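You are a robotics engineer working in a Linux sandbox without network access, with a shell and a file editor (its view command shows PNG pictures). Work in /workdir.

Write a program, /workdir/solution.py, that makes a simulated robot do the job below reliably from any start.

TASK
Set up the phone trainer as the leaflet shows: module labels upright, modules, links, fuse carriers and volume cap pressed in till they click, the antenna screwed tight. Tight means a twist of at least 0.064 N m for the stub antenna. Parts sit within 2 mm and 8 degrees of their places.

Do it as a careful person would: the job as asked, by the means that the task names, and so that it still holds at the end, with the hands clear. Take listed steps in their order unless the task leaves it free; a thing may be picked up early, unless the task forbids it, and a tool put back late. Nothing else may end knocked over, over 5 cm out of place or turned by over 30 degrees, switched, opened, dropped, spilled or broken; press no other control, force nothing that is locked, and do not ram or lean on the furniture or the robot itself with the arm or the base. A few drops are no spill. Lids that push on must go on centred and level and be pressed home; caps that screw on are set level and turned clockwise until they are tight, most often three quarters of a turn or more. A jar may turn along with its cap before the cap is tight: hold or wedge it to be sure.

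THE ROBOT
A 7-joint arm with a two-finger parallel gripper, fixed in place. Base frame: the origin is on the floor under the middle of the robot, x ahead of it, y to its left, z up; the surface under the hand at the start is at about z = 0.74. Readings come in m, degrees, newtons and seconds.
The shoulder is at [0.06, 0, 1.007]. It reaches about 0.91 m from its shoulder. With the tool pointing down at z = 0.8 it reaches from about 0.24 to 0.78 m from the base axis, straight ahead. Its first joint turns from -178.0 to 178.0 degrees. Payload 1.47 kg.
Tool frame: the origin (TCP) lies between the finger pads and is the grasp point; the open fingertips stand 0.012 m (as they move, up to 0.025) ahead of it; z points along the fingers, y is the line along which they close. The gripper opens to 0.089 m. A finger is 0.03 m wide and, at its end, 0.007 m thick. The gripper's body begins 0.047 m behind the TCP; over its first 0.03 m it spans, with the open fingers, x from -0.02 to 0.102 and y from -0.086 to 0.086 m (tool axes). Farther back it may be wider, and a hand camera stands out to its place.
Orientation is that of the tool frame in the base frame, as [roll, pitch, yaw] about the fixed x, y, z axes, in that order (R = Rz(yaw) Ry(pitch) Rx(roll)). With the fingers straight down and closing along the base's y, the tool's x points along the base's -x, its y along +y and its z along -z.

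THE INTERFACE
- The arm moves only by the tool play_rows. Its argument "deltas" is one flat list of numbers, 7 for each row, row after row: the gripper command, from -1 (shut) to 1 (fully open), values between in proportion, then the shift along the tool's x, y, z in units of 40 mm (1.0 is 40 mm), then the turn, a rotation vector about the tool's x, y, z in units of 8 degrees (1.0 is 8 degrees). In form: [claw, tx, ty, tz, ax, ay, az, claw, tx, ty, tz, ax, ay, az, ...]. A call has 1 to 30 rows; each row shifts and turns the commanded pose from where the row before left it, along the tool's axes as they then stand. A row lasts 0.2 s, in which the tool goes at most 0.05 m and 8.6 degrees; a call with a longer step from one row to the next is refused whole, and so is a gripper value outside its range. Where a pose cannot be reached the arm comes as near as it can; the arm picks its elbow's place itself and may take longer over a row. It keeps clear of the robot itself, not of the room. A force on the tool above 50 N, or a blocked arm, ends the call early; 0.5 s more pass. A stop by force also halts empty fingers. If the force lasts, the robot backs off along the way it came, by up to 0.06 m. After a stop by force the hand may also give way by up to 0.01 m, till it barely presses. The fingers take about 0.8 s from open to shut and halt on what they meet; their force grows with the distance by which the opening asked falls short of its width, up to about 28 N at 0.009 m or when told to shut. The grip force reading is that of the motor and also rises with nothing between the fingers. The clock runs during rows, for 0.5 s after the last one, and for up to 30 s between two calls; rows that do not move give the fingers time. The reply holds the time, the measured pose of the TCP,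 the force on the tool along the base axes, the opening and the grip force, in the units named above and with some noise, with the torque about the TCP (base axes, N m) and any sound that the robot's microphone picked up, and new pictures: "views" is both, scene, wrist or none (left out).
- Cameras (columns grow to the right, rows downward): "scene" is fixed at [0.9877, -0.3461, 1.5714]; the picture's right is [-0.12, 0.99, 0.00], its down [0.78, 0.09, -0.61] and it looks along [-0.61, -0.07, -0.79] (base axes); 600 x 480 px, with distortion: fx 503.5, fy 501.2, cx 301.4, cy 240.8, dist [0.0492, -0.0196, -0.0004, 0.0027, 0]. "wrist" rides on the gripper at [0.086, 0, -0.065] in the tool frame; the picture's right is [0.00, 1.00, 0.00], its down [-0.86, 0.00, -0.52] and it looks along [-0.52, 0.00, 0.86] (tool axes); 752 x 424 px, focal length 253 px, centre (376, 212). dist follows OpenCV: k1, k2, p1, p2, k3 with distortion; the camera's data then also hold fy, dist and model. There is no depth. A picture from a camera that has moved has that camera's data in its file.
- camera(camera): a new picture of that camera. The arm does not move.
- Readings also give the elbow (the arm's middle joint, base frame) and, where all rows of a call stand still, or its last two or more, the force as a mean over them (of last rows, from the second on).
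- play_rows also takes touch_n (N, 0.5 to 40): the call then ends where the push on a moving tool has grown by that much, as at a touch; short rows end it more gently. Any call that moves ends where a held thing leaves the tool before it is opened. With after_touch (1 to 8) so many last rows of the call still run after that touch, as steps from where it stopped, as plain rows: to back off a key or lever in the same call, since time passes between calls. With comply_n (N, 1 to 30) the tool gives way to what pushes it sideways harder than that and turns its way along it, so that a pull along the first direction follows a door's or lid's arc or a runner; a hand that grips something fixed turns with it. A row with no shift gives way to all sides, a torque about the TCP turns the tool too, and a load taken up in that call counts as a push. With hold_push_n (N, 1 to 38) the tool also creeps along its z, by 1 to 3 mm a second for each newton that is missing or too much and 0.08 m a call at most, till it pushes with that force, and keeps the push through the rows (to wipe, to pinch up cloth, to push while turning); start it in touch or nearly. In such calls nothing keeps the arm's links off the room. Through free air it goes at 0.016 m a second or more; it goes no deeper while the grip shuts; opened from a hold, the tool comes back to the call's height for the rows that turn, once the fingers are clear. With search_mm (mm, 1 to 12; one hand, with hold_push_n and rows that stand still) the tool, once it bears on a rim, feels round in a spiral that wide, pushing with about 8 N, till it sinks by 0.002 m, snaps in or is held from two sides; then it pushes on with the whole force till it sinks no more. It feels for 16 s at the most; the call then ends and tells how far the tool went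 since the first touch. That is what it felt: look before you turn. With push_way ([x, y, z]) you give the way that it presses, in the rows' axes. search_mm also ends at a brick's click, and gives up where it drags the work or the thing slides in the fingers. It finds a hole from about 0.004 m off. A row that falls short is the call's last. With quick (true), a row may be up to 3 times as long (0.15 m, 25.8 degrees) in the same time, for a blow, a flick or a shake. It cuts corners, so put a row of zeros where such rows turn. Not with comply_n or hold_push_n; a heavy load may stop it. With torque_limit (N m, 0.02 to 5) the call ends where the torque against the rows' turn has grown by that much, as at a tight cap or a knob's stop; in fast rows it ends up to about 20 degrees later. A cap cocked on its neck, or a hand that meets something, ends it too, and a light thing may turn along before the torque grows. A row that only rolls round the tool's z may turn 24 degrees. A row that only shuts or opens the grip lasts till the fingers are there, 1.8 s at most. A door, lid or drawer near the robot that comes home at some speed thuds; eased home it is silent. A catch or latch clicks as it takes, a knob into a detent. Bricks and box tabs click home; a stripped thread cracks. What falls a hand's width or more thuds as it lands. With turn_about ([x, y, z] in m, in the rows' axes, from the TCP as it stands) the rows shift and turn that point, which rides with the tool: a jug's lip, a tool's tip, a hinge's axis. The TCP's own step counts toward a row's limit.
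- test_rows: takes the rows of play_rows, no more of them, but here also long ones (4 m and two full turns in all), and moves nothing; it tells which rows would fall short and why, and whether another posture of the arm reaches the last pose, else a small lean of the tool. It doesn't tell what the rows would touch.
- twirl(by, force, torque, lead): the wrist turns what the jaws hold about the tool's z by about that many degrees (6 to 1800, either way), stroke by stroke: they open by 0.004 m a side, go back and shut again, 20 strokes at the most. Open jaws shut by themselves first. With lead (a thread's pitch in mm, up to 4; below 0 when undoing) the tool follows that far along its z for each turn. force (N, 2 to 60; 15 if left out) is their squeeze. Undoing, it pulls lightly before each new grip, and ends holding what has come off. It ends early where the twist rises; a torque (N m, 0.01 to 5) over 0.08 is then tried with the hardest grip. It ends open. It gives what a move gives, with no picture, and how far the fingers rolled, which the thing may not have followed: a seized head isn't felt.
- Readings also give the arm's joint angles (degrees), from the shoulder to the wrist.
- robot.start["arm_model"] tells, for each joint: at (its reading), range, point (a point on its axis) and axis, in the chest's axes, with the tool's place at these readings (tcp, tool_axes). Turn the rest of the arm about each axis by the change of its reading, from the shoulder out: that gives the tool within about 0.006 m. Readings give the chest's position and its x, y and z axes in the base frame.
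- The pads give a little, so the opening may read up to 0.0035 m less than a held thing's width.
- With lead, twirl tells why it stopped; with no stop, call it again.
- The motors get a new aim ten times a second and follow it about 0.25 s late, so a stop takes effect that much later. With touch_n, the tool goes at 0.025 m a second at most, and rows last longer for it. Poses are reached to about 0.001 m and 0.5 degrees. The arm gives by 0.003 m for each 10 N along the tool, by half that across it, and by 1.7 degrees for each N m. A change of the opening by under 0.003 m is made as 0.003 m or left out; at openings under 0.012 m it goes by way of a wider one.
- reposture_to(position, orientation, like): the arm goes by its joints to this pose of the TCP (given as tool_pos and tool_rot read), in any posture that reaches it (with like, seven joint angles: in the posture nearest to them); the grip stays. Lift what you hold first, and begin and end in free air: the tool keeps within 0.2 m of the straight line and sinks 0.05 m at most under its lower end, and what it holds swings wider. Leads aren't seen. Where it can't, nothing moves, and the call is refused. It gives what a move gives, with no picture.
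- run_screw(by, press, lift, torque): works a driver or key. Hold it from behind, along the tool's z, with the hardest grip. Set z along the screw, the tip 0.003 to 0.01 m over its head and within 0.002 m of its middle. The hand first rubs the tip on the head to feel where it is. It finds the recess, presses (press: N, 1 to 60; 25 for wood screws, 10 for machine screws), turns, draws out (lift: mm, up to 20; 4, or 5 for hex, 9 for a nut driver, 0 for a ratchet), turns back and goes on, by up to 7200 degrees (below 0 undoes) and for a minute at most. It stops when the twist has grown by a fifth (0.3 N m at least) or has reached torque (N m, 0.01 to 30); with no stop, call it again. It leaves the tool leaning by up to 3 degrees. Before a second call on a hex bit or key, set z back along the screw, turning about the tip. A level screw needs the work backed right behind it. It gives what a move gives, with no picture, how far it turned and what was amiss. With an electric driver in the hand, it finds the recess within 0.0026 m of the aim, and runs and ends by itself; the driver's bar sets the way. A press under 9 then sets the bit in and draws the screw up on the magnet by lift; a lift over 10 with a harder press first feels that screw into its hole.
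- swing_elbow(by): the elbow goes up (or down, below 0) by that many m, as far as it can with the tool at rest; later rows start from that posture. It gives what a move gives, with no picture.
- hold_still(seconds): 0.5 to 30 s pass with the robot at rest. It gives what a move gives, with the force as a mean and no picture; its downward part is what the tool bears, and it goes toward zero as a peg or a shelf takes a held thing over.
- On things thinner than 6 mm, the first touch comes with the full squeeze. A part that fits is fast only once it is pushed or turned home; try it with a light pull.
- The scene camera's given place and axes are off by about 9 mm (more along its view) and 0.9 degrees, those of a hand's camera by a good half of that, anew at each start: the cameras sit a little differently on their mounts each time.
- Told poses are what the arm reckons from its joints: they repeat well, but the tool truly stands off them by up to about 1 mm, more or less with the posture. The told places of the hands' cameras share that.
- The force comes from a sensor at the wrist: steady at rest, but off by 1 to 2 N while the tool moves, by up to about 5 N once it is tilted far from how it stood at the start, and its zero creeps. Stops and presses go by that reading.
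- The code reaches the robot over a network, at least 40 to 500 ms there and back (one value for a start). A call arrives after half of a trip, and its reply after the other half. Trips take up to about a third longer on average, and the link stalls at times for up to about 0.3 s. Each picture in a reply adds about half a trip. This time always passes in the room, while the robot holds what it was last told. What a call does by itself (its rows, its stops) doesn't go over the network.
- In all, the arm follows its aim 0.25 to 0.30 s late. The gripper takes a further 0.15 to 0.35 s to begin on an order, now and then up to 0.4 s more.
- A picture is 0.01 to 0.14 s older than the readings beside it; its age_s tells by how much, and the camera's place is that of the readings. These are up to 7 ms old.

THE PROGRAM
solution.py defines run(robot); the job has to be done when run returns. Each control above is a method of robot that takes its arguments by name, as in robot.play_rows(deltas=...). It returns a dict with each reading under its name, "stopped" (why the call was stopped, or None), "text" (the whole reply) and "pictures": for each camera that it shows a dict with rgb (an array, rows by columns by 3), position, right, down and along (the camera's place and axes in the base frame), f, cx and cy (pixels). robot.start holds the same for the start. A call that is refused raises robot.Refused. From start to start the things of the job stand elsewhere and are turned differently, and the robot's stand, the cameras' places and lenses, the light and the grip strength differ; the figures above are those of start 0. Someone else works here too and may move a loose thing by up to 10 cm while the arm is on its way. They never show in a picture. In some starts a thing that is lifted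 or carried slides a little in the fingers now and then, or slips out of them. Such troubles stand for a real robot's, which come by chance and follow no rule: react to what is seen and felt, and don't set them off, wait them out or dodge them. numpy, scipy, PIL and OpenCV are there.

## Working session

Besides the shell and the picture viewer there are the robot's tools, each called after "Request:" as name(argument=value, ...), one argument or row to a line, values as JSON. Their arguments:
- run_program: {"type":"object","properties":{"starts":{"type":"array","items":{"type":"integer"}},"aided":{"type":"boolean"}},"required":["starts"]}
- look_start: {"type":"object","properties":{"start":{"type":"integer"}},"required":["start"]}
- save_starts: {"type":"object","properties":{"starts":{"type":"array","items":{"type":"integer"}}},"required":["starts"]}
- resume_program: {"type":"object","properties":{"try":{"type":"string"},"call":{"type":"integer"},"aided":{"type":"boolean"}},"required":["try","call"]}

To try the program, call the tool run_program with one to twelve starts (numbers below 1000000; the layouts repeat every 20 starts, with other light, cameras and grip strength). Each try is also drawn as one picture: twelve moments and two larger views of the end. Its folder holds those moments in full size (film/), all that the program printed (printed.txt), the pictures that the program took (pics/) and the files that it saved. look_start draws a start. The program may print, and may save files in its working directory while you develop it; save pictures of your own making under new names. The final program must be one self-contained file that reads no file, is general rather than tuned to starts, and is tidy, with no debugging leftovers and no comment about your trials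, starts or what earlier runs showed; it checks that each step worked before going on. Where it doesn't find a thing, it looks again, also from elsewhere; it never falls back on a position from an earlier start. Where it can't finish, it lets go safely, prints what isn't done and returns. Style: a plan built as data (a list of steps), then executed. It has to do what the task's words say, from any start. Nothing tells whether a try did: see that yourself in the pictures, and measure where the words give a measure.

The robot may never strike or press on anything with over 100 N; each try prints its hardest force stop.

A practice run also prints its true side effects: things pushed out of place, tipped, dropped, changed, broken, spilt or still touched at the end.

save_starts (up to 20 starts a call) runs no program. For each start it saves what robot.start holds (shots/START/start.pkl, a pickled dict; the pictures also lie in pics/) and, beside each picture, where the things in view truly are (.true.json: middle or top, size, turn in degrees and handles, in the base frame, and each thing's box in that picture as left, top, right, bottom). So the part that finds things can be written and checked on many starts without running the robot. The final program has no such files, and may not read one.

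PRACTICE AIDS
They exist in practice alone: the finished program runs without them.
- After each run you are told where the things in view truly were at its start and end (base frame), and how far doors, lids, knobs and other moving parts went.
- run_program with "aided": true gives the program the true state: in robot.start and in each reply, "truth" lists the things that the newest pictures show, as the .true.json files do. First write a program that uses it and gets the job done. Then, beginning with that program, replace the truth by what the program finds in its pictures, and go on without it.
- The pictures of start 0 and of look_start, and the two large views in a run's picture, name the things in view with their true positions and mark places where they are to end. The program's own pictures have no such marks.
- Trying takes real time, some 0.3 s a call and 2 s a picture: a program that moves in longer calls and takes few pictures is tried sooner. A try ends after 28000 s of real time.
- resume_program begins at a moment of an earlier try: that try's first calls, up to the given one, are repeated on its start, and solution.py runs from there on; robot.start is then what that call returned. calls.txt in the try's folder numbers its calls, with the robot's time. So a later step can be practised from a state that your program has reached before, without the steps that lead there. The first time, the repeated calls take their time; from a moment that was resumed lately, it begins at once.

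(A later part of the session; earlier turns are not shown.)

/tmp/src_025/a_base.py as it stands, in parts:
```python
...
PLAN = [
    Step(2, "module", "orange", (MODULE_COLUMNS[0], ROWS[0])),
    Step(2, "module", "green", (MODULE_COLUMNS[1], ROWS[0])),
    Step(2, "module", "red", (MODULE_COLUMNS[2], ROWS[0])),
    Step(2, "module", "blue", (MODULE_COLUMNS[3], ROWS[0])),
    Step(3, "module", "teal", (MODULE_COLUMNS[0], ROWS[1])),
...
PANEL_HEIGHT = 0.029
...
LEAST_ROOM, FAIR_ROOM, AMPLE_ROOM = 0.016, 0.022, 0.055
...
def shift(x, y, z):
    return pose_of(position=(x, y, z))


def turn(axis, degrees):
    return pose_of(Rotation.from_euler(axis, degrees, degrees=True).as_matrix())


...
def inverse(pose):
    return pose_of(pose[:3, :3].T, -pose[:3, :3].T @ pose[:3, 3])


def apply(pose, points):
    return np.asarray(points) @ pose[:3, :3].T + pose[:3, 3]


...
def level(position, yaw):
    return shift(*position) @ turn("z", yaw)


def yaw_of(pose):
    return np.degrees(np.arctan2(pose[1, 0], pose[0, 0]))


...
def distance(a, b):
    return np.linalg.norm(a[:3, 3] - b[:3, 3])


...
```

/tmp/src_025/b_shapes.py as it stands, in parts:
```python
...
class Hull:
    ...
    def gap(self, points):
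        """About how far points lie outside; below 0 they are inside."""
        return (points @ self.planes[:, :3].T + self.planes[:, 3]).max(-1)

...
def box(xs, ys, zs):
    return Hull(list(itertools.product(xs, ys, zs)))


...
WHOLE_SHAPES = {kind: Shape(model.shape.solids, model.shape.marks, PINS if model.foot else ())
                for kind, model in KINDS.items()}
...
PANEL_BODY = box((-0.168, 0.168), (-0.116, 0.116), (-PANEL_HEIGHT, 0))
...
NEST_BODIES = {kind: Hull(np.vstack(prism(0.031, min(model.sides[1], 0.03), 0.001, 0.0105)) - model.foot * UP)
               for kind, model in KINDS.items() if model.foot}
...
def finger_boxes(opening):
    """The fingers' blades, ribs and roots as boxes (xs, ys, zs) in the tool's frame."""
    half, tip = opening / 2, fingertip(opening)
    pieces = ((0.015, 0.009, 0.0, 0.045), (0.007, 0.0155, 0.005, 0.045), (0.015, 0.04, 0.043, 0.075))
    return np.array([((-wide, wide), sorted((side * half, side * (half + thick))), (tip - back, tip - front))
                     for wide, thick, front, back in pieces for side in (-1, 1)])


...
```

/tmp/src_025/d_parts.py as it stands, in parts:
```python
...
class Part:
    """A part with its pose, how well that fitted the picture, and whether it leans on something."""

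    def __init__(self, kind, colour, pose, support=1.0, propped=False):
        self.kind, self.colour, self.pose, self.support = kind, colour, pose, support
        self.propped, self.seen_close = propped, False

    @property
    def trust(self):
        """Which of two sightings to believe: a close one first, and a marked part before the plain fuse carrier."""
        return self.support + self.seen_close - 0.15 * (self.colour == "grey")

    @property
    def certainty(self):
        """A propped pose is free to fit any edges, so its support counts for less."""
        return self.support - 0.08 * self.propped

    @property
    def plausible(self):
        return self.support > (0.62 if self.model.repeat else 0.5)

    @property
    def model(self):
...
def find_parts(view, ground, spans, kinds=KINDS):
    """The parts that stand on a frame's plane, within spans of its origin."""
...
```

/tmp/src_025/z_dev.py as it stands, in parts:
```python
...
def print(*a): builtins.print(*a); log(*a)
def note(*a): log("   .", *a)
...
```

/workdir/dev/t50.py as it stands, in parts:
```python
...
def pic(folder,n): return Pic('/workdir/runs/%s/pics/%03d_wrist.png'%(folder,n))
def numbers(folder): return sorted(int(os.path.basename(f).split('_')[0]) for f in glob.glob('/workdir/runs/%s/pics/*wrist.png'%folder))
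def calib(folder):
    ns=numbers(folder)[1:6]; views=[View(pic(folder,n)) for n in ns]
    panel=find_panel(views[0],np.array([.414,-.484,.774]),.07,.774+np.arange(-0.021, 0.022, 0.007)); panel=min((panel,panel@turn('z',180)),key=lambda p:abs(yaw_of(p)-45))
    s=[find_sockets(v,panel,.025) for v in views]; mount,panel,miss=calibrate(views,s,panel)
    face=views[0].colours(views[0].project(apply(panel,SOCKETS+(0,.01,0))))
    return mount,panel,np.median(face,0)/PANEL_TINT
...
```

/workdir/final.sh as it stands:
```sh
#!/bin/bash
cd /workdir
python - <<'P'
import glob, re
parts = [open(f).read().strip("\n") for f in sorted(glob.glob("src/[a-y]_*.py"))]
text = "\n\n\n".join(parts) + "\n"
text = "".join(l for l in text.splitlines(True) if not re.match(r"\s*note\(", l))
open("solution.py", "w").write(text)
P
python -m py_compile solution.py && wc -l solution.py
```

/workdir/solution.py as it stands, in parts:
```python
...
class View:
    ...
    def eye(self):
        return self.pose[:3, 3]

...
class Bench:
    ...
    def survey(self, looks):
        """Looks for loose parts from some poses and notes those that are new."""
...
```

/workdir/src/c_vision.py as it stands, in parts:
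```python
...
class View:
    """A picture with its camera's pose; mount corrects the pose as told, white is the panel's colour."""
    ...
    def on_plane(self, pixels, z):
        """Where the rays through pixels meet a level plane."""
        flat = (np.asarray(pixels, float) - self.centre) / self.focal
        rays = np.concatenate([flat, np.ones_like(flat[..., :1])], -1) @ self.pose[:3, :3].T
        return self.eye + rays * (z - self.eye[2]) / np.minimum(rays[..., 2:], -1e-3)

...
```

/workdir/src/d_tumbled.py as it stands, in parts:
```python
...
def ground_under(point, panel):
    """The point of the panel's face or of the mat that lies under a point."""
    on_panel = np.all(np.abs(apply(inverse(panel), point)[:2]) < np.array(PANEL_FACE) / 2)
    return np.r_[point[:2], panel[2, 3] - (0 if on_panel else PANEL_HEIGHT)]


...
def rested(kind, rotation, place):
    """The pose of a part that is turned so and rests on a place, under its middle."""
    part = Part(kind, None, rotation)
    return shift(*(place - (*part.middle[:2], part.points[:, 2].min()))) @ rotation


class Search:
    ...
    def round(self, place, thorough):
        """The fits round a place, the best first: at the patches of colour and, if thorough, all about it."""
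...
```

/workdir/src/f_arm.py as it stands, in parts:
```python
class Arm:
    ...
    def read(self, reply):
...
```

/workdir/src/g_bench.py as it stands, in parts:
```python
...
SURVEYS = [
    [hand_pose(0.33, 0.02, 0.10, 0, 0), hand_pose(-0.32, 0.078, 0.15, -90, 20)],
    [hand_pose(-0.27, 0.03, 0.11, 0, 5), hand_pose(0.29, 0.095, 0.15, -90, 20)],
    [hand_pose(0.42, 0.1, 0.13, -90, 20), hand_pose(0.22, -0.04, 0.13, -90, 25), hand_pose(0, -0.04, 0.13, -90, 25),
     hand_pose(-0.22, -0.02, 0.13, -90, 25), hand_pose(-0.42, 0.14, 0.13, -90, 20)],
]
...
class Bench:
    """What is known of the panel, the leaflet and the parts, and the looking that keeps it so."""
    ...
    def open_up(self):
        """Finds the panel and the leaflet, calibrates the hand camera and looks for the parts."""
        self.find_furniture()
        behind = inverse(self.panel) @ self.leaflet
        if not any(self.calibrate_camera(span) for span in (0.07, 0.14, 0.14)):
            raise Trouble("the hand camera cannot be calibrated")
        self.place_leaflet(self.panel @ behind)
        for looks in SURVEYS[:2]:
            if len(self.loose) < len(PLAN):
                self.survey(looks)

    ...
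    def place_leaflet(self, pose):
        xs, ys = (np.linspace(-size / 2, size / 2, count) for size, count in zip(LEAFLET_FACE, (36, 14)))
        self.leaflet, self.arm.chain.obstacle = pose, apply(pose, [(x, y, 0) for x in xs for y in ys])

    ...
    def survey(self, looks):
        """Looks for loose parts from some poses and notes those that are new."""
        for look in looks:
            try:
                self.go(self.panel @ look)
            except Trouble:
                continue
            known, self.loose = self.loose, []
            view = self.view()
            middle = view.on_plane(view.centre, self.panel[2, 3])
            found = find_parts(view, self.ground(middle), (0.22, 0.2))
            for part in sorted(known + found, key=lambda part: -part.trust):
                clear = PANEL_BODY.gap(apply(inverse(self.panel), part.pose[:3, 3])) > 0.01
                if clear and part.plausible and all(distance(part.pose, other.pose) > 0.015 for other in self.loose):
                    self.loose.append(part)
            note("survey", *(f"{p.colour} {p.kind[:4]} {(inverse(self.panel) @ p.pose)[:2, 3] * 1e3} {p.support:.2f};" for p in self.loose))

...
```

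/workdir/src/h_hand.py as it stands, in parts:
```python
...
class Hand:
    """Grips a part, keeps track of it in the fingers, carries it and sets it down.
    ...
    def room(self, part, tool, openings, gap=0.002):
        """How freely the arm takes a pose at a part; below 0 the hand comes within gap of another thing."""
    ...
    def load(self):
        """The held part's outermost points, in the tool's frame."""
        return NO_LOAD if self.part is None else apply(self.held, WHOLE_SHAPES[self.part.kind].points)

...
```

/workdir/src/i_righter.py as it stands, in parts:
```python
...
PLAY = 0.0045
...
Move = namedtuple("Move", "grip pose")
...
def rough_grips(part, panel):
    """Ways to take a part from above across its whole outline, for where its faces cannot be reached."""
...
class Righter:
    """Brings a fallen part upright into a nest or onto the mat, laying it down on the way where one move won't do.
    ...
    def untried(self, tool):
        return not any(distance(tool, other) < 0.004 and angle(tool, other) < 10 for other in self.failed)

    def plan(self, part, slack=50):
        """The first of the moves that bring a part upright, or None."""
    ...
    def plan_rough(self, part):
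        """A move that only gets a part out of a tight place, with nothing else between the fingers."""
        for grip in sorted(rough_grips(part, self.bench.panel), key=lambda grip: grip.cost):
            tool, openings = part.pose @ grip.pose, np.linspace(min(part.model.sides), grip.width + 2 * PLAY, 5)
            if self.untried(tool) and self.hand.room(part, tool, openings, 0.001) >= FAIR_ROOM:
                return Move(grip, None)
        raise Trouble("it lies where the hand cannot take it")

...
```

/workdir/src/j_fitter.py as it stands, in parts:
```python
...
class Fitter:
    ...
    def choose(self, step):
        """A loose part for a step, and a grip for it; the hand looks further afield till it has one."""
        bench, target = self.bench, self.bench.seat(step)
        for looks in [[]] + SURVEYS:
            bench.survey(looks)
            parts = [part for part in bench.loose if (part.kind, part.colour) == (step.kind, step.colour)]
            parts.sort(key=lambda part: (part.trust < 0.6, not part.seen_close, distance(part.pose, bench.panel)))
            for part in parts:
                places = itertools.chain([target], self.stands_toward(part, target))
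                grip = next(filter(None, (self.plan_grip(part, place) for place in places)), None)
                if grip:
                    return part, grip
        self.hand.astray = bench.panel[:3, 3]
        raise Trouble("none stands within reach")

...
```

View /workdir/dev/a.png

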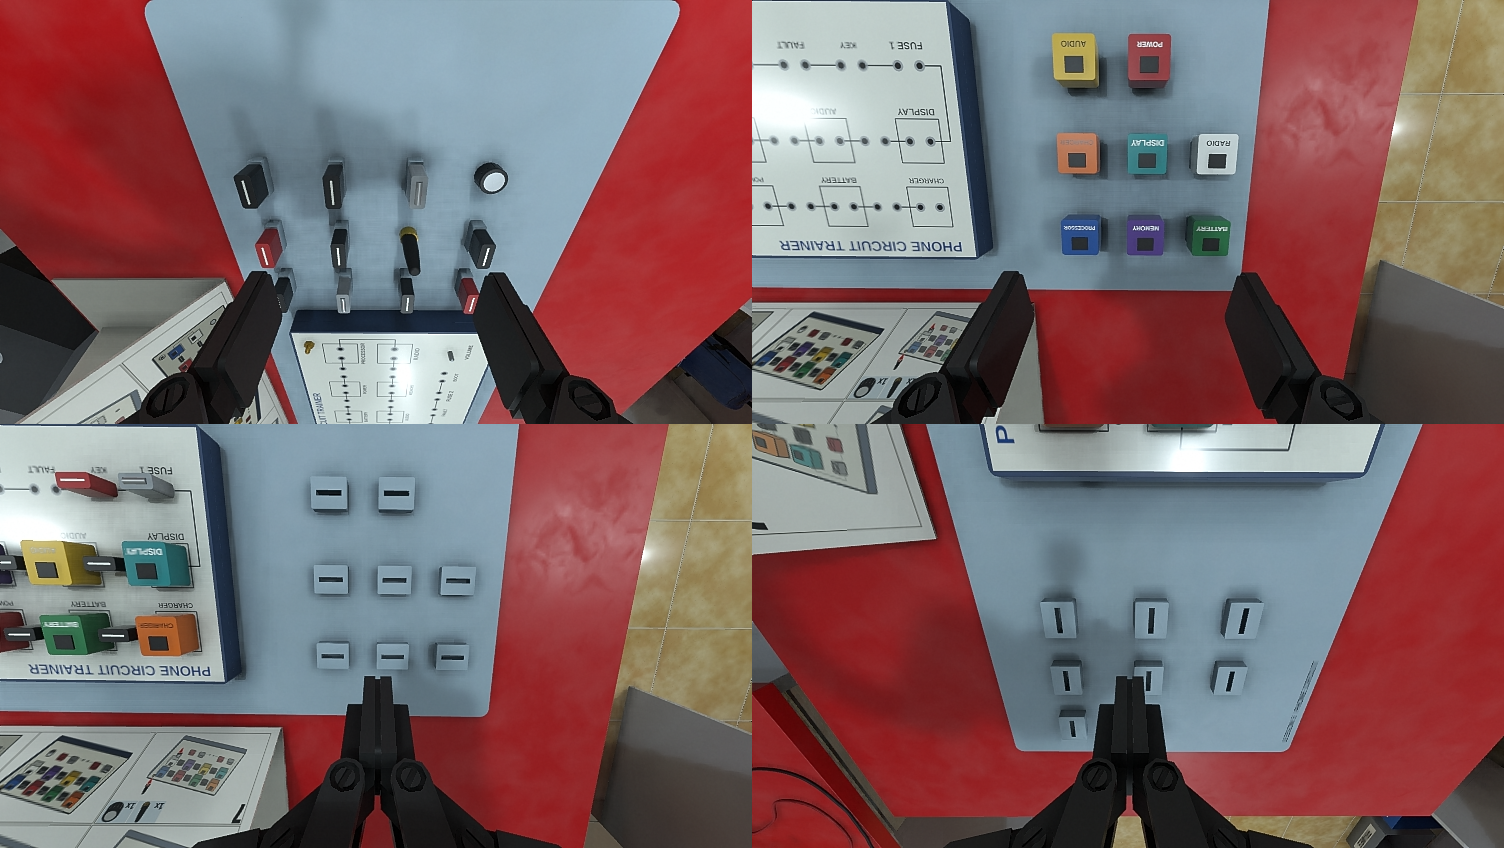

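```bash
cd /workdir; cat > dev/t51.py <<'EOF'
__name__='x'
exec(open('/workdir/dev/t50.py').read())
import multiprocessing as mp
def work(folder):
    try: mount,panel,white=calib(folder)
    except Exception as e: return folder,None
    out=[]
    looks=[panel@l for s in SURVEYS for l in s]
    for n in numbers(folder)[6:]:
        p=pic(folder,n); pos=np.array(p['position'])
        k=[i for i,l in enumerate(looks) if np.linalg.norm(apply(l,(0.086,0,-0.065))-pos)<.006]
        if not k or n>30: continue
        v=View(p,mount,white); v.blockers=[(PANEL_BODY,panel)]+[(box(*l),looks[k[0]]) for l in finger_boxes(.0887)]
        ground=level((*v.on_plane(v.centre,panel[2,3])[:2],panel[2,3]-PANEL_HEIGHT),yaw_of(panel))
        out+=[(k[0],q.kind,q.colour,inverse(panel)@q.pose,q.support) for q in find_parts(v,ground,(.22,.2))]
    return folder,out
fs=sorted(os.path.basename(f) for f in glob.glob('/workdir/runs/0*') if os.path.exists(f+'/pics/002_wrist.png') and int(os.path.basename(f)[:3])>=14)
print(len(fs)); cv2.setNumThreads(1)
import sys; sys.modules['x']=sys.modules['__main__']
with mp.get_context('fork').Pool(2) as P: R=dict(P.map(work,fs,1))
pickle.dump(R,open('/workdir/dev/surveys.pkl','wb')); print(sum(v is not None for v in R.values()))
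EOF
time OMP_NUM_THREADS=1 timeout 560 python dev/t51.py
```

```text
22
22
real	1m11.537s
user	2m8.978s
sys	0m4.311s
```

```bash
cd /workdir; ls runs | tr '\n' ' '; df -h /workdir | tail -1; cat > dev/t52.py <<'EOF'
exec(open('/workdir/dev/load.py').read())
R=pickle.load(open('dev/surveys.pkl','rb'))
G=np.array([(x,y) for x in (216,277,337) for y in (-71,-9,53,115)]+[(x,y) for x in (-271,-335,-399) for y in (-80,1,82)])/1e3
for f,L in R.items():
    best={}; ph=[]
    for k,kind,col,pose,s in L:
        if PANEL_BODY.gap(pose[:3,3])<.01: continue
        d=np.linalg.norm(G-pose[:2,3],axis=1); 
        if d.min()<.008:
            if s>best.get(d.argmin(),(0,))[0]: best[d.argmin()]=(round(s,2),col,kind[:4])
        elif s>.55: ph.append((col,kind[:4],(pose[:2,3]*1e3).round().tolist(),round(float(s),2)))
    print(f,sorted({l[0] for l in L}),len(best),[(float(b[0]),*b[1:]) for b in sorted(best.values())[:3]],ph)
EOF
python dev/t52.py
```

```text
002_start1 003_start3 004_start3 005_start3 006_start3 007_start3 008_start3 009_start3 010_start3 011_start3 012_start0 012_start1 012_start2 012_start4 013_start0 013_start4 013_start5 013_start6 013_start7 013_start8 014_start5 014_start6 015_start10 015_start11 015_start5 015_start7 015_start8 015_start9 016_start12 016_start13 016_start14 016_start15 016_start16 016_start17 016_start18 016_start19 017_start12 017_start14 018_start13 018_start16 019_start12 020_start12 020_start13 021_start12 021_start14 022_start3 022_start7 023_start7 024_start10 024_start15 024_start3 024_start8 025_start1 025_start11 025_start5 025_start9 026_start20 026_start21 026_start22 026_start23 026_start24 026_start25 026_start26 026_start27 026_start28 026_start29 /dev/vda        252G  6.4G   75G   8% /
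015_start10 [0] 12 [(0.61, 'black', 'ante'), (0.75, 'black', 'link'), (0.76, 'red', 'link')] []
015_start7 [0] 12 [(0.47, 'grey', 'fuse'), (0.8, 'black', 'ante'), (0.89, 'grey', 'fuse')] [('grey', 'fuse', [239.0, 51.0], 0.66)]
015_start8 [0] 11 [(0.67, 'black', 'ante'), (0.83, 'grey', 'fuse'), (0.85, 'black', 'link')] []
015_start9 [0] 10 [(0.79, 'black', 'ante'), (0.82, 'grey', 'fuse'), (0.84, 'black', 'link')] []
016_start12 [0, 1] 14 [(0.79, 'black', 'ante'), (0.9, 'black', 'link'), (0.9, 'grey', 'fuse')] [('grey', 'fuse', [243.0, 51.0], 0.66), ('yellow', 'modu', [-273.0, -71.0], 0.95), ('white', 'modu', [-401.0, 9.0], 0.93), ('orange', 'modu', [-273.0, 9.0], 0.97), ('red', 'modu', [-337.0, -71.0], 0.97), ('teal', 'modu', [-337.0, 9.0], 0.98)]
016_start16 [0, 1] 12 [(0.63, 'red', 'link'), (0.76, 'black', 'ante'), (0.85, 'grey', 'fuse')] [('white', 'modu', [-401.0, 10.0], 0.84), ('yellow', 'modu', [-273.0, -70.0], 0.88), ('orange', 'modu', [-272.0, 10.0], 0.93), ('red', 'modu', [-336.0, -70.0], 0.97), ('teal', 'modu', [-336.0, 10.0], 0.97), ('grey', 'fuse', [-113.0, 199.0], 0.63)]
016_start17 [0, 1] 12 [(0.85, 'grey', 'fuse'), (0.87, 'black', 'ante'), (0.9, 'black', 'link')] [('white', 'modu', [-400.0, 11.0], 0.92), ('yellow', 'modu', [-272.0, -69.0], 0.97), ('orange', 'modu', [-272.0, 11.0], 0.96), ('red', 'modu', [-336.0, -69.0], 0.99), ('teal', 'modu', [-336.0, 11.0], 0.97), ('green', 'modu', [-400.0, 91.0], 0.95), ('purple', 'modu', [-336.0, 91.0], 0.96), ('blue', 'modu', [-272.0, 91.0], 0.96), ('orange', 'link', [-112.0, 214.0], 0.64), ('grey', 'fuse', [-112.0, 200.0], 0.56)]
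016_start18 [0, 1] 12 [(0.79, 'black', 'ante'), (0.91, 'grey', 'fuse'), (0.92, 'grey', 'fuse')] [('white', 'modu', [-400.0, 10.0], 0.88), ('yellow', 'modu', [-272.0, -70.0], 0.89), ('orange', 'modu', [-272.0, 10.0], 0.95), ('red', 'modu', [-336.0, -70.0], 0.98), ('teal', 'modu', [-336.0, 10.0], 0.97), ('purple', 'modu', [-336.0, 90.0], 0.96), ('blue', 'modu', [-272.0, 90.0], 0.95), ('grey', 'fuse', [-110.0, 199.0], 0.56)]
016_start19 [0, 1] 11 [(0.74, 'black', 'ante'), (0.85, 'black', 'link'), (0.86, 'black', 'link')] [('white', 'modu', [-400.0, 10.0], 0.84), ('yellow', 'modu', [-272.0, -70.0], 0.9), ('orange', 'modu', [-272.0, 10.0], 0.92), ('red', 'modu', [-336.0, -70.0], 0.97), ('teal', 'modu', [-336.0, 10.0], 0.98), ('green', 'modu', [-400.0, 90.0], 0.91), ('purple', 'modu', [-336.0, 90.0], 0.93), ('blue', 'modu', [-272.0, 90.0], 0.91), ('grey', 'fuse', [-113.0, 199.0], 0.56)]
017_start12 [0, 1] 14 [(0.8, 'black', 'ante'), (0.86, 'grey', 'fuse'), (0.87, 'grey', 'fuse')] [('grey', 'fuse', [243.0, 51.0], 0.63), ('white', 'modu', [-401.0, 9.0], 0.91), ('yellow', 'modu', [-273.0, -71.0], 0.95), ('orange', 'modu', [-273.0, 9.0], 0.97), ('red', 'modu', [-337.0, -71.0], 0.96), ('teal', 'modu', [-337.0, 9.0], 0.99), ('grey', 'fuse', [-114.0, 198.0], 0.61), ('orange', 'link', [-110.0, 215.0], 0.66)]
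019_start12 [0, 1] 14 [(0.77, 'black', 'ante'), (0.83, 'grey', 'fuse'), (0.89, 'black', 'link')] [('grey', 'fuse', [238.0, 51.0], 0.66), ('yellow', 'modu', [-273.0, -71.0], 0.96), ('white', 'modu', [-401.0, 9.0], 0.91), ('orange', 'modu', [-273.0, 9.0], 0.97), ('red', 'modu', [-337.0, -71.0], 0.96), ('teal', 'modu', [-337.0, 9.0], 0.99), ('grey', 'fuse', [-112.0, 198.0], 0.55)]
020_start12 [0, 1] 14 [(0.79, 'black', 'ante'), (0.88, 'black', 'link'), (0.88, 'grey', 'fuse')] [('yellow', 'modu', [-273.0, -71.0], 0.92), ('white', 'modu', [-401.0, 9.0], 0.91), ('orange', 'modu', [-273.0, 9.0], 0.98), ('red', 'modu', [-337.0, -71.0], 0.96), ('teal', 'modu', [-337.0, 9.0], 0.99), ('grey', 'fuse', [-95.0, 209.0], 0.56), ('grey', 'fuse', [-113.0, 198.0], 0.56)]
021_start12 [0, 1] 14 [(0.79, 'black', 'ante'), (0.9, 'black', 'link'), (0.9, 'grey', 'fuse')] [('grey', 'fuse', [243.0, 51.0], 0.66), ('yellow', 'modu', [-273.0, -71.0], 0.9), ('white', 'modu', [-401.0, 9.0], 0.9), ('orange', 'modu', [-273.0, 9.0], 0.98), ('red', 'modu', [-337.0, -71.0], 0.96), ('teal', 'modu', [-337.0, 9.0], 0.99), ('grey', 'fuse', [-111.0, 198.0], 0.55)]
021_start14 [0, 1] 15 [(0.76, 'black', 'ante'), (0.84, 'grey', 'fuse'), (0.89, 'blue', 'modu')] [('yellow', 'modu', [-272.0, -70.0], 0.9), ('white', 'modu', [-400.0, 9.0], 0.89), ('orange', 'modu', [-272.0, 9.0], 0.96), ('teal', 'modu', [-336.0, 9.0], 0.97), ('red', 'modu', [-336.0, -70.0], 0.97)]
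024_start10 [0, 1] 15 [(0.61, 'black', 'ante'), (0.73, 'grey', 'fuse'), (0.75, 'red', 'link')] [('yellow', 'modu', [-272.0, -71.0], 0.82), ('white', 'modu', [-400.0, 9.0], 0.77), ('orange', 'modu', [-272.0, 9.0], 0.89), ('red', 'modu', [-336.0, -71.0], 0.91), ('teal', 'modu', [-336.0, 9.0], 0.93), ('grey', 'fuse', [-106.0, 203.0], 0.69)]
024_start8 [0, 1] 14 [(0.68, 'black', 'ante'), (0.74, 'grey', 'fuse'), (0.87, 'black', 'volu')] [('white', 'modu', [-400.0, 9.0], 0.84), ('yellow', 'modu', [-272.0, -71.0], 0.87), ('orange', 'modu', [-272.0, 9.0], 0.92), ('red', 'modu', [-336.0, -71.0], 0.95), ('teal', 'modu', [-336.0, 9.0], 0.96)]
025_start9 [0, 1, 2, 3] 15 [(0.81, 'black', 'ante'), (0.83, 'black', 'link'), (0.84, 'grey', 'fuse')] [('grey', 'fuse', [238.0, 52.0], 0.61), ('yellow', 'modu', [-272.0, -70.0], 0.89), ('white', 'modu', [-400.0, 10.0], 0.79), ('orange', 'modu', [-272.0, 10.0], 0.94), ('red', 'modu', [-336.0, -70.0], 0.95), ('teal', 'modu', [-336.0, 10.0], 0.97), ('yellow', 'modu', [-272.0, -70.0], 0.85), ('orange', 'modu', [-272.0, 10.0], 0.88), ('white', 'modu', [-401.0, 10.0], 0.72), ('teal', 'modu', [-336.0, 10.0], 0.86)]
026_start22 [0, 1] 11 [(0.84, 'black', 'ante'), (0.84, 'grey', 'fuse'), (0.92, 'grey', 'fuse')] [('grey', 'fuse', [239.0, 51.0], 0.65), ('yellow', 'modu', [-272.0, -70.0], 0.95), ('white', 'modu', [-400.0, 10.0], 0.93), ('orange', 'modu', [-272.0, 10.0], 0.98), ('red', 'modu', [-336.0, -70.0], 0.99), ('teal', 'modu', [-336.0, 10.0], 0.97), ('green', 'modu', [-401.0, 90.0], 0.97), ('purple', 'modu', [-336.0, 90.0], 0.97), ('blue', 'modu', [-272.0, 90.0], 0.98), ('grey', 'fuse', [-130.0, 206.0], 0.58), ('grey', 'fuse', [-109.0, 208.0], 0.6)]
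026_start26 [0, 1, 2, 3] 15 [(0.69, 'black', 'ante'), (0.85, 'grey', 'fuse'), (0.88, 'grey', 'fuse')] [('white', 'modu', [-401.0, 10.0], 0.79), ('yellow', 'modu', [-273.0, -70.0], 0.89), ('orange', 'modu', [-273.0, 10.0], 0.93), ('red', 'modu', [-336.0, -70.0], 0.94), ('teal', 'modu', [-337.0, 10.0], 0.95), ('yellow', 'modu', [-272.0, -71.0], 0.89), ('orange', 'modu', [-272.0, 9.0], 0.93), ('white', 'modu', [-401.0, 9.0], 0.82), ('teal', 'modu', [-337.0, 9.0], 0.87), ('black', 'link', [-298.0, 13.0], 0.56)]
026_start27 [0, 1] 12 [(0.81, 'black', 'ante'), (0.82, 'grey', 'fuse'), (0.82, 'grey', 'fuse')] [('yellow', 'modu', [-272.0, -70.0], 0.85), ('white', 'modu', [-400.0, 10.0], 0.84), ('orange', 'modu', [-272.0, 10.0], 0.91), ('red', 'modu', [-336.0, -70.0], 0.95), ('teal', 'modu', [-336.0, 10.0], 0.96), ('green', 'modu', [-400.0, 90.0], 0.91), ('purple', 'modu', [-336.0, 90.0], 0.91), ('blue', 'modu', [-272.0, 90.0], 0.9)]
026_start28 [0, 1] 14 [(0.76, 'black', 'ante'), (0.84, 'grey', 'fuse'), (0.86, 'black', 'link')] [('yellow', 'modu', [-272.0, -70.0], 0.89), ('white', 'modu', [-400.0, 10.0], 0.88), ('orange', 'modu', [-272.0, 10.0], 0.93), ('red', 'modu', [-336.0, -70.0], 0.96), ('teal', 'modu', [-337.0, 10.0], 0.98)]
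026_start29 [0, 1, 2, 3] 15 [(0.77, 'black', 'ante'), (0.91, 'green', 'modu'), (0.91, 'grey', 'fuse')] [('white', 'modu', [-400.0, 10.0], 0.9), ('yellow', 'modu', [-272.0, -70.0], 0.91), ('orange', 'modu', [-272.0, 10.0], 0.96), ('red', 'modu', [-336.0, -70.0], 0.97), ('teal', 'modu', [-336.0, 10.0], 0.98), ('green', 'modu', [-400.0, 90.0], 0.95), ('purple', 'modu', [-336.0, 90.0], 0.96), ('blue', 'modu', [-272.0, 90.0], 0.97), ('grey', 'fuse', [-111.0, 199.0], 0.59), ('yellow', 'modu', [-272.0, -70.0], 0.94), ('orange', 'modu', [-272.0, 10.0], 0.97), ('teal', 'modu', [-336.0, 10.0], 0.93), ('white', 'modu', [-400.0, 10.0], 0.92), ('black', 'link', [-298.0, 14.0], 0.59)]
```

```bash
cd /workdir; python - <<'P'
def sub(f, a, b):
    p = 'src/' + f; s = open(p).read(); assert s.count(a) == 1, (f, a, s.count(a)); open(p, 'w').write(s.replace(a, b))
sub('d_parts.py', '''    @property
    def model(self):
''', '''    @property
    def doubtful(self):
        """Seen from afar, the nest of a part can pass for a weakly fitting part beside it."""
        return bool(self.model.foot) and not self.seen_close and self.support < 0.72

    @property
    def model(self):
''')
sub('g_bench.py', '''            if len(self.loose) < len(PLAN):
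''', '''            if sum(not part.doubtful for part in self.loose) < len(PLAN):
''')
sub('g_bench.py', '''            for part in sorted(known + found, key=lambda part: -part.trust):
                clear = PANEL_BODY.gap(apply(inverse(self.panel), part.pose[:3, 3])) > 0.01
                if clear and part.plausible and all(distance(part.pose, other.pose) > 0.015 for other in self.loose):
                    self.loose.append(part)
''', '''            for part in sorted(known + found, key=lambda part: (part.doubtful, -part.trust)):
                clear = PANEL_BODY.gap(apply(inverse(self.panel), part.pose[:3, 3])) > 0.01
                spacing = 0.045 if part.doubtful else 0.03 if part.model.foot else 0.015
                if clear and part.plausible and all(distance(part.pose, other.pose) > spacing for other in self.loose):
                    self.loose.append(part)
''')
sub('j_fitter.py', "(part.trust < 0.6, not part.seen_close,", "(part.doubtful, not part.seen_close,")
P
cat dev/t47.py; grep -n "hand cannot take" runs/02[45]*/notes.txt | awk -F: '{print $1}' | uniq -c
```

```text
exec(open('/workdir/dev/t40.py').read().split("if __name__")[0])
z=int(sys.argv[2]); b,s=bench_for(z); ns=[n for n in range(z-12,z+1) if R[n]['pictures']][-3:]; views=[view_at(b,n) for n in ns]; print(ns)
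place=apply(b.panel,np.array([float(x) for x in sys.argv[3:6]])/1e3); S=Search(views,s.kind,s.colour,b.panel,b.bodies()); VERB=True
print([(apply(inverse(b.panel),m)*1e3).round() for m in S.patch_middles(place)[:6]])
P=S.round(place,True); p=P[0]
cv2.imwrite('dev/a.png',grid([draw(v,[(WHOLE_SHAPES[s.kind],p.pose)],4,45) for v in views],3))
      7 runs/025_start1/notes.txt
      7 runs/025_start5/notes.txt
      7 runs/025_start9/notes.txt
```

```bash
cd /workdir; ls shots | head -3; cat > dev/t53.py <<'EOF'
exec(open('/workdir/dev/load.py').read())
import multiprocessing as mp
class Fake: start=pickle.load(open('/workdir/shots/3/start.pkl','rb'))
def bench(nm):
    b=Bench(Fake); b.panel=level((.414,-.484,.774),45)
    b.place_leaflet(pickle.load(open('/workdir/runs/025_start9/states.pkl','rb')).popitem()[1]['leaflet'])
    b.mounted={s:True for s in PLAN[:nm]}
    at=lambda x,y,foot: b.panel@shift(x/1e3,y/1e3,-PANEL_HEIGHT+foot)
    b.nests=[('module',at(x,y,.011)) for x in (-272,-336,-400) for y in (-70,10,90)][:8]
    spots=[(216,-9),(216,115),(216,-71),(216,53),(277,53),(277,115),(277,-71),(337,53),(337,115),(337,-9)]
    b.nests+=[('link',at(*p,.011)) for p in spots[:nm-7]]
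    b.loose=[Part('link','black',at(*p,.011)) for p in spots[nm-7:]]+[Part('volume cap','black',at(337,-71,0)),Part('antenna','black',at(277,-9,0))]
    return b
def dense(part):
    sh=WHOLE_SHAPES[part.kind]; return apply(part.pose,np.vstack([np.vstack(np.linspace(*r,8)) for r in (*sh.solids,*sh.pins)]))
def work(seed):
    rng=np.random.default_rng(seed); b=bench(rng.integers(8,17)); zone=seed%2
    bodies=b.bodies()+[(NEST_BODIES[p.kind],p.pose) for p in b.loose if p.model.foot]
    while True:
        x,y=(rng.uniform(-.1,.15),rng.uniform(-.07,.07)) if zone==0 else (rng.uniform(.18,.3),rng.uniform(-.07,.11))
        p=Part('link','black',rested('link',turn('z',rng.uniform(0,360))@turn('x',90),ground_under(apply(b.panel,(x,y,0)),b.panel)))
        pts=dense(p)
        if all(h.gap(apply(inverse(q),pts)).min()>-1e-4 for h,q in bodies): break
    r=Righter(Hand(b)); t=time.time()
    if r.plan(p): return zone,'plan'
    for play,gap in ((.0045,.001),(.003,.0005),(.002,.0002),(.0015,0.0001)):
        for grip in sorted(rough_grips(p,b.panel),key=lambda g:g.cost):
            if r.hand.room(p,p.pose@grip.pose,np.linspace(.012,grip.width+2*play,5),gap)>=FAIR_ROOM: return zone,'rough %g'%play
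    return zone,'none'
import collections
with mp.get_context('fork').Pool(2) as P:
    C=collections.Counter(); t=time.time()
    for k in P.imap_unordered(work,range(200)):
        C[k]+=1
        if time.time()-t>500: break
print(sorted(C.items()))
EOF
OMP_NUM_THREADS=1 timeout 575 python dev/t53.py
```

```text
0
1
10
[((0, 'none'), 5), ((0, 'plan'), 83), ((0, 'rough 0.0045'), 12), ((1, 'plan'), 56), ((1, 'rough 0.002'), 1), ((1, 'rough 0.003'), 5), ((1, 'rough 0.0045'), 38)]
```

```bash
cd /workdir; python - <<'P'
def sub(f, a, b):
    p = 'src/' + f; s = open(p).read(); assert s.count(a) == 1, (f, a, s.count(a)); open(p, 'w').write(s.replace(a, b))
sub('i_righter.py', '''        """A move that only gets a part out of a tight place, with nothing else between the fingers."""
        for grip in sorted(rough_grips(part, self.bench.panel), key=lambda grip: grip.cost):
            tool, openings = part.pose @ grip.pose, np.linspace(min(part.model.sides), grip.width + 2 * PLAY, 5)
            if self.untried(tool) and self.hand.room(part, tool, openings, 0.001) >= FAIR_ROOM:
                return Move(grip, None)
''', '''        """A move that only gets a part out of a tight place, if need be with half the usual play."""
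        grips = sorted(rough_grips(part, self.bench.panel), key=lambda grip: grip.cost)
        for (spared, gap), grip in itertools.product(((0, 0.001), (PLAY, 0.0002)), grips):
            tool, width = part.pose @ grip.pose, grip.width - spared
            openings = np.linspace(min(part.model.sides), width + 2 * PLAY, 5)
            if self.untried(tool) and self.hand.room(part, tool, openings, gap) >= FAIR_ROOM:
                return Move(grip._replace(width=width), None)
''')
P
cat > dev/t54.py <<'EOF'
exec(open('/workdir/dev/load.py').read())
R=pickle.load(open('dev/surveys.pkl','rb'))
G=np.array([(x,y) for x in (216,277,337) for y in (-71,-9,53,115)]+[(x,y) for x in (-272,-336,-400) for y in (-70,10,90)])/1e3
class Fake: start=pickle.load(open('/workdir/shots/3/start.pkl','rb'))
class V:
    centre=None
    def on_plane(s,*a): return np.zeros(3)
for f,L in R.items():
    b=Bench(Fake); b.panel=np.eye(4); b.go=lambda *a:None; b.view=V
    for k in sorted({l[0] for l in L}):
        find_parts=lambda *a:[Part(*l[1:]) for l in L if l[0]==k]
        b.survey([np.eye(4)])
    off=[(p.colour,(p.pose[:2,3]*1e3).round().tolist(),p.doubtful) for p in b.loose if np.linalg.norm(G-p.pose[:2,3],axis=1).min()>.008]
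    print(f,len(b.loose)-len(off),off)
EOF
python dev/t54.py; ./final.sh; grep -nE '.{121,}' solution.py
```

```text
015_start10 12 []
015_start7 11 []
015_start8 11 []
015_start9 10 []
016_start12 19 []
016_start16 17 [('grey', [-113.0, 199.0], np.True_)]
016_start17 20 [('orange', [-112.0, 214.0], np.True_)]
016_start18 19 []
016_start19 19 []
017_start12 19 [('orange', [-110.0, 215.0], np.True_)]
019_start12 19 []
020_start12 19 []
021_start12 19 []
021_start14 20 []
024_start10 20 [('grey', [-106.0, 203.0], np.True_)]
024_start8 19 []
025_start9 20 []
026_start22 19 []
026_start26 20 []
026_start27 20 []
026_start28 19 []
026_start29 20 []
1891 solution.py
```

```bash
cd /workdir; wc -l solution.py; grep -c "note(" solution.py; grep -n "doubtful" solution.py
```

```text
1891 solution.py
0
612:    def doubtful(self):
1196:            if sum(not part.doubtful for part in self.loose) < len(PLAN):
1282:            for part in sorted(known + found, key=lambda part: (part.doubtful, -part.trust)):
1284:                spacing = 0.045 if part.doubtful else 0.03 if part.model.foot else 0.015
1705:            parts.sort(key=lambda part: (part.doubtful, not part.seen_close, distance(part.pose, bench.panel)))
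```

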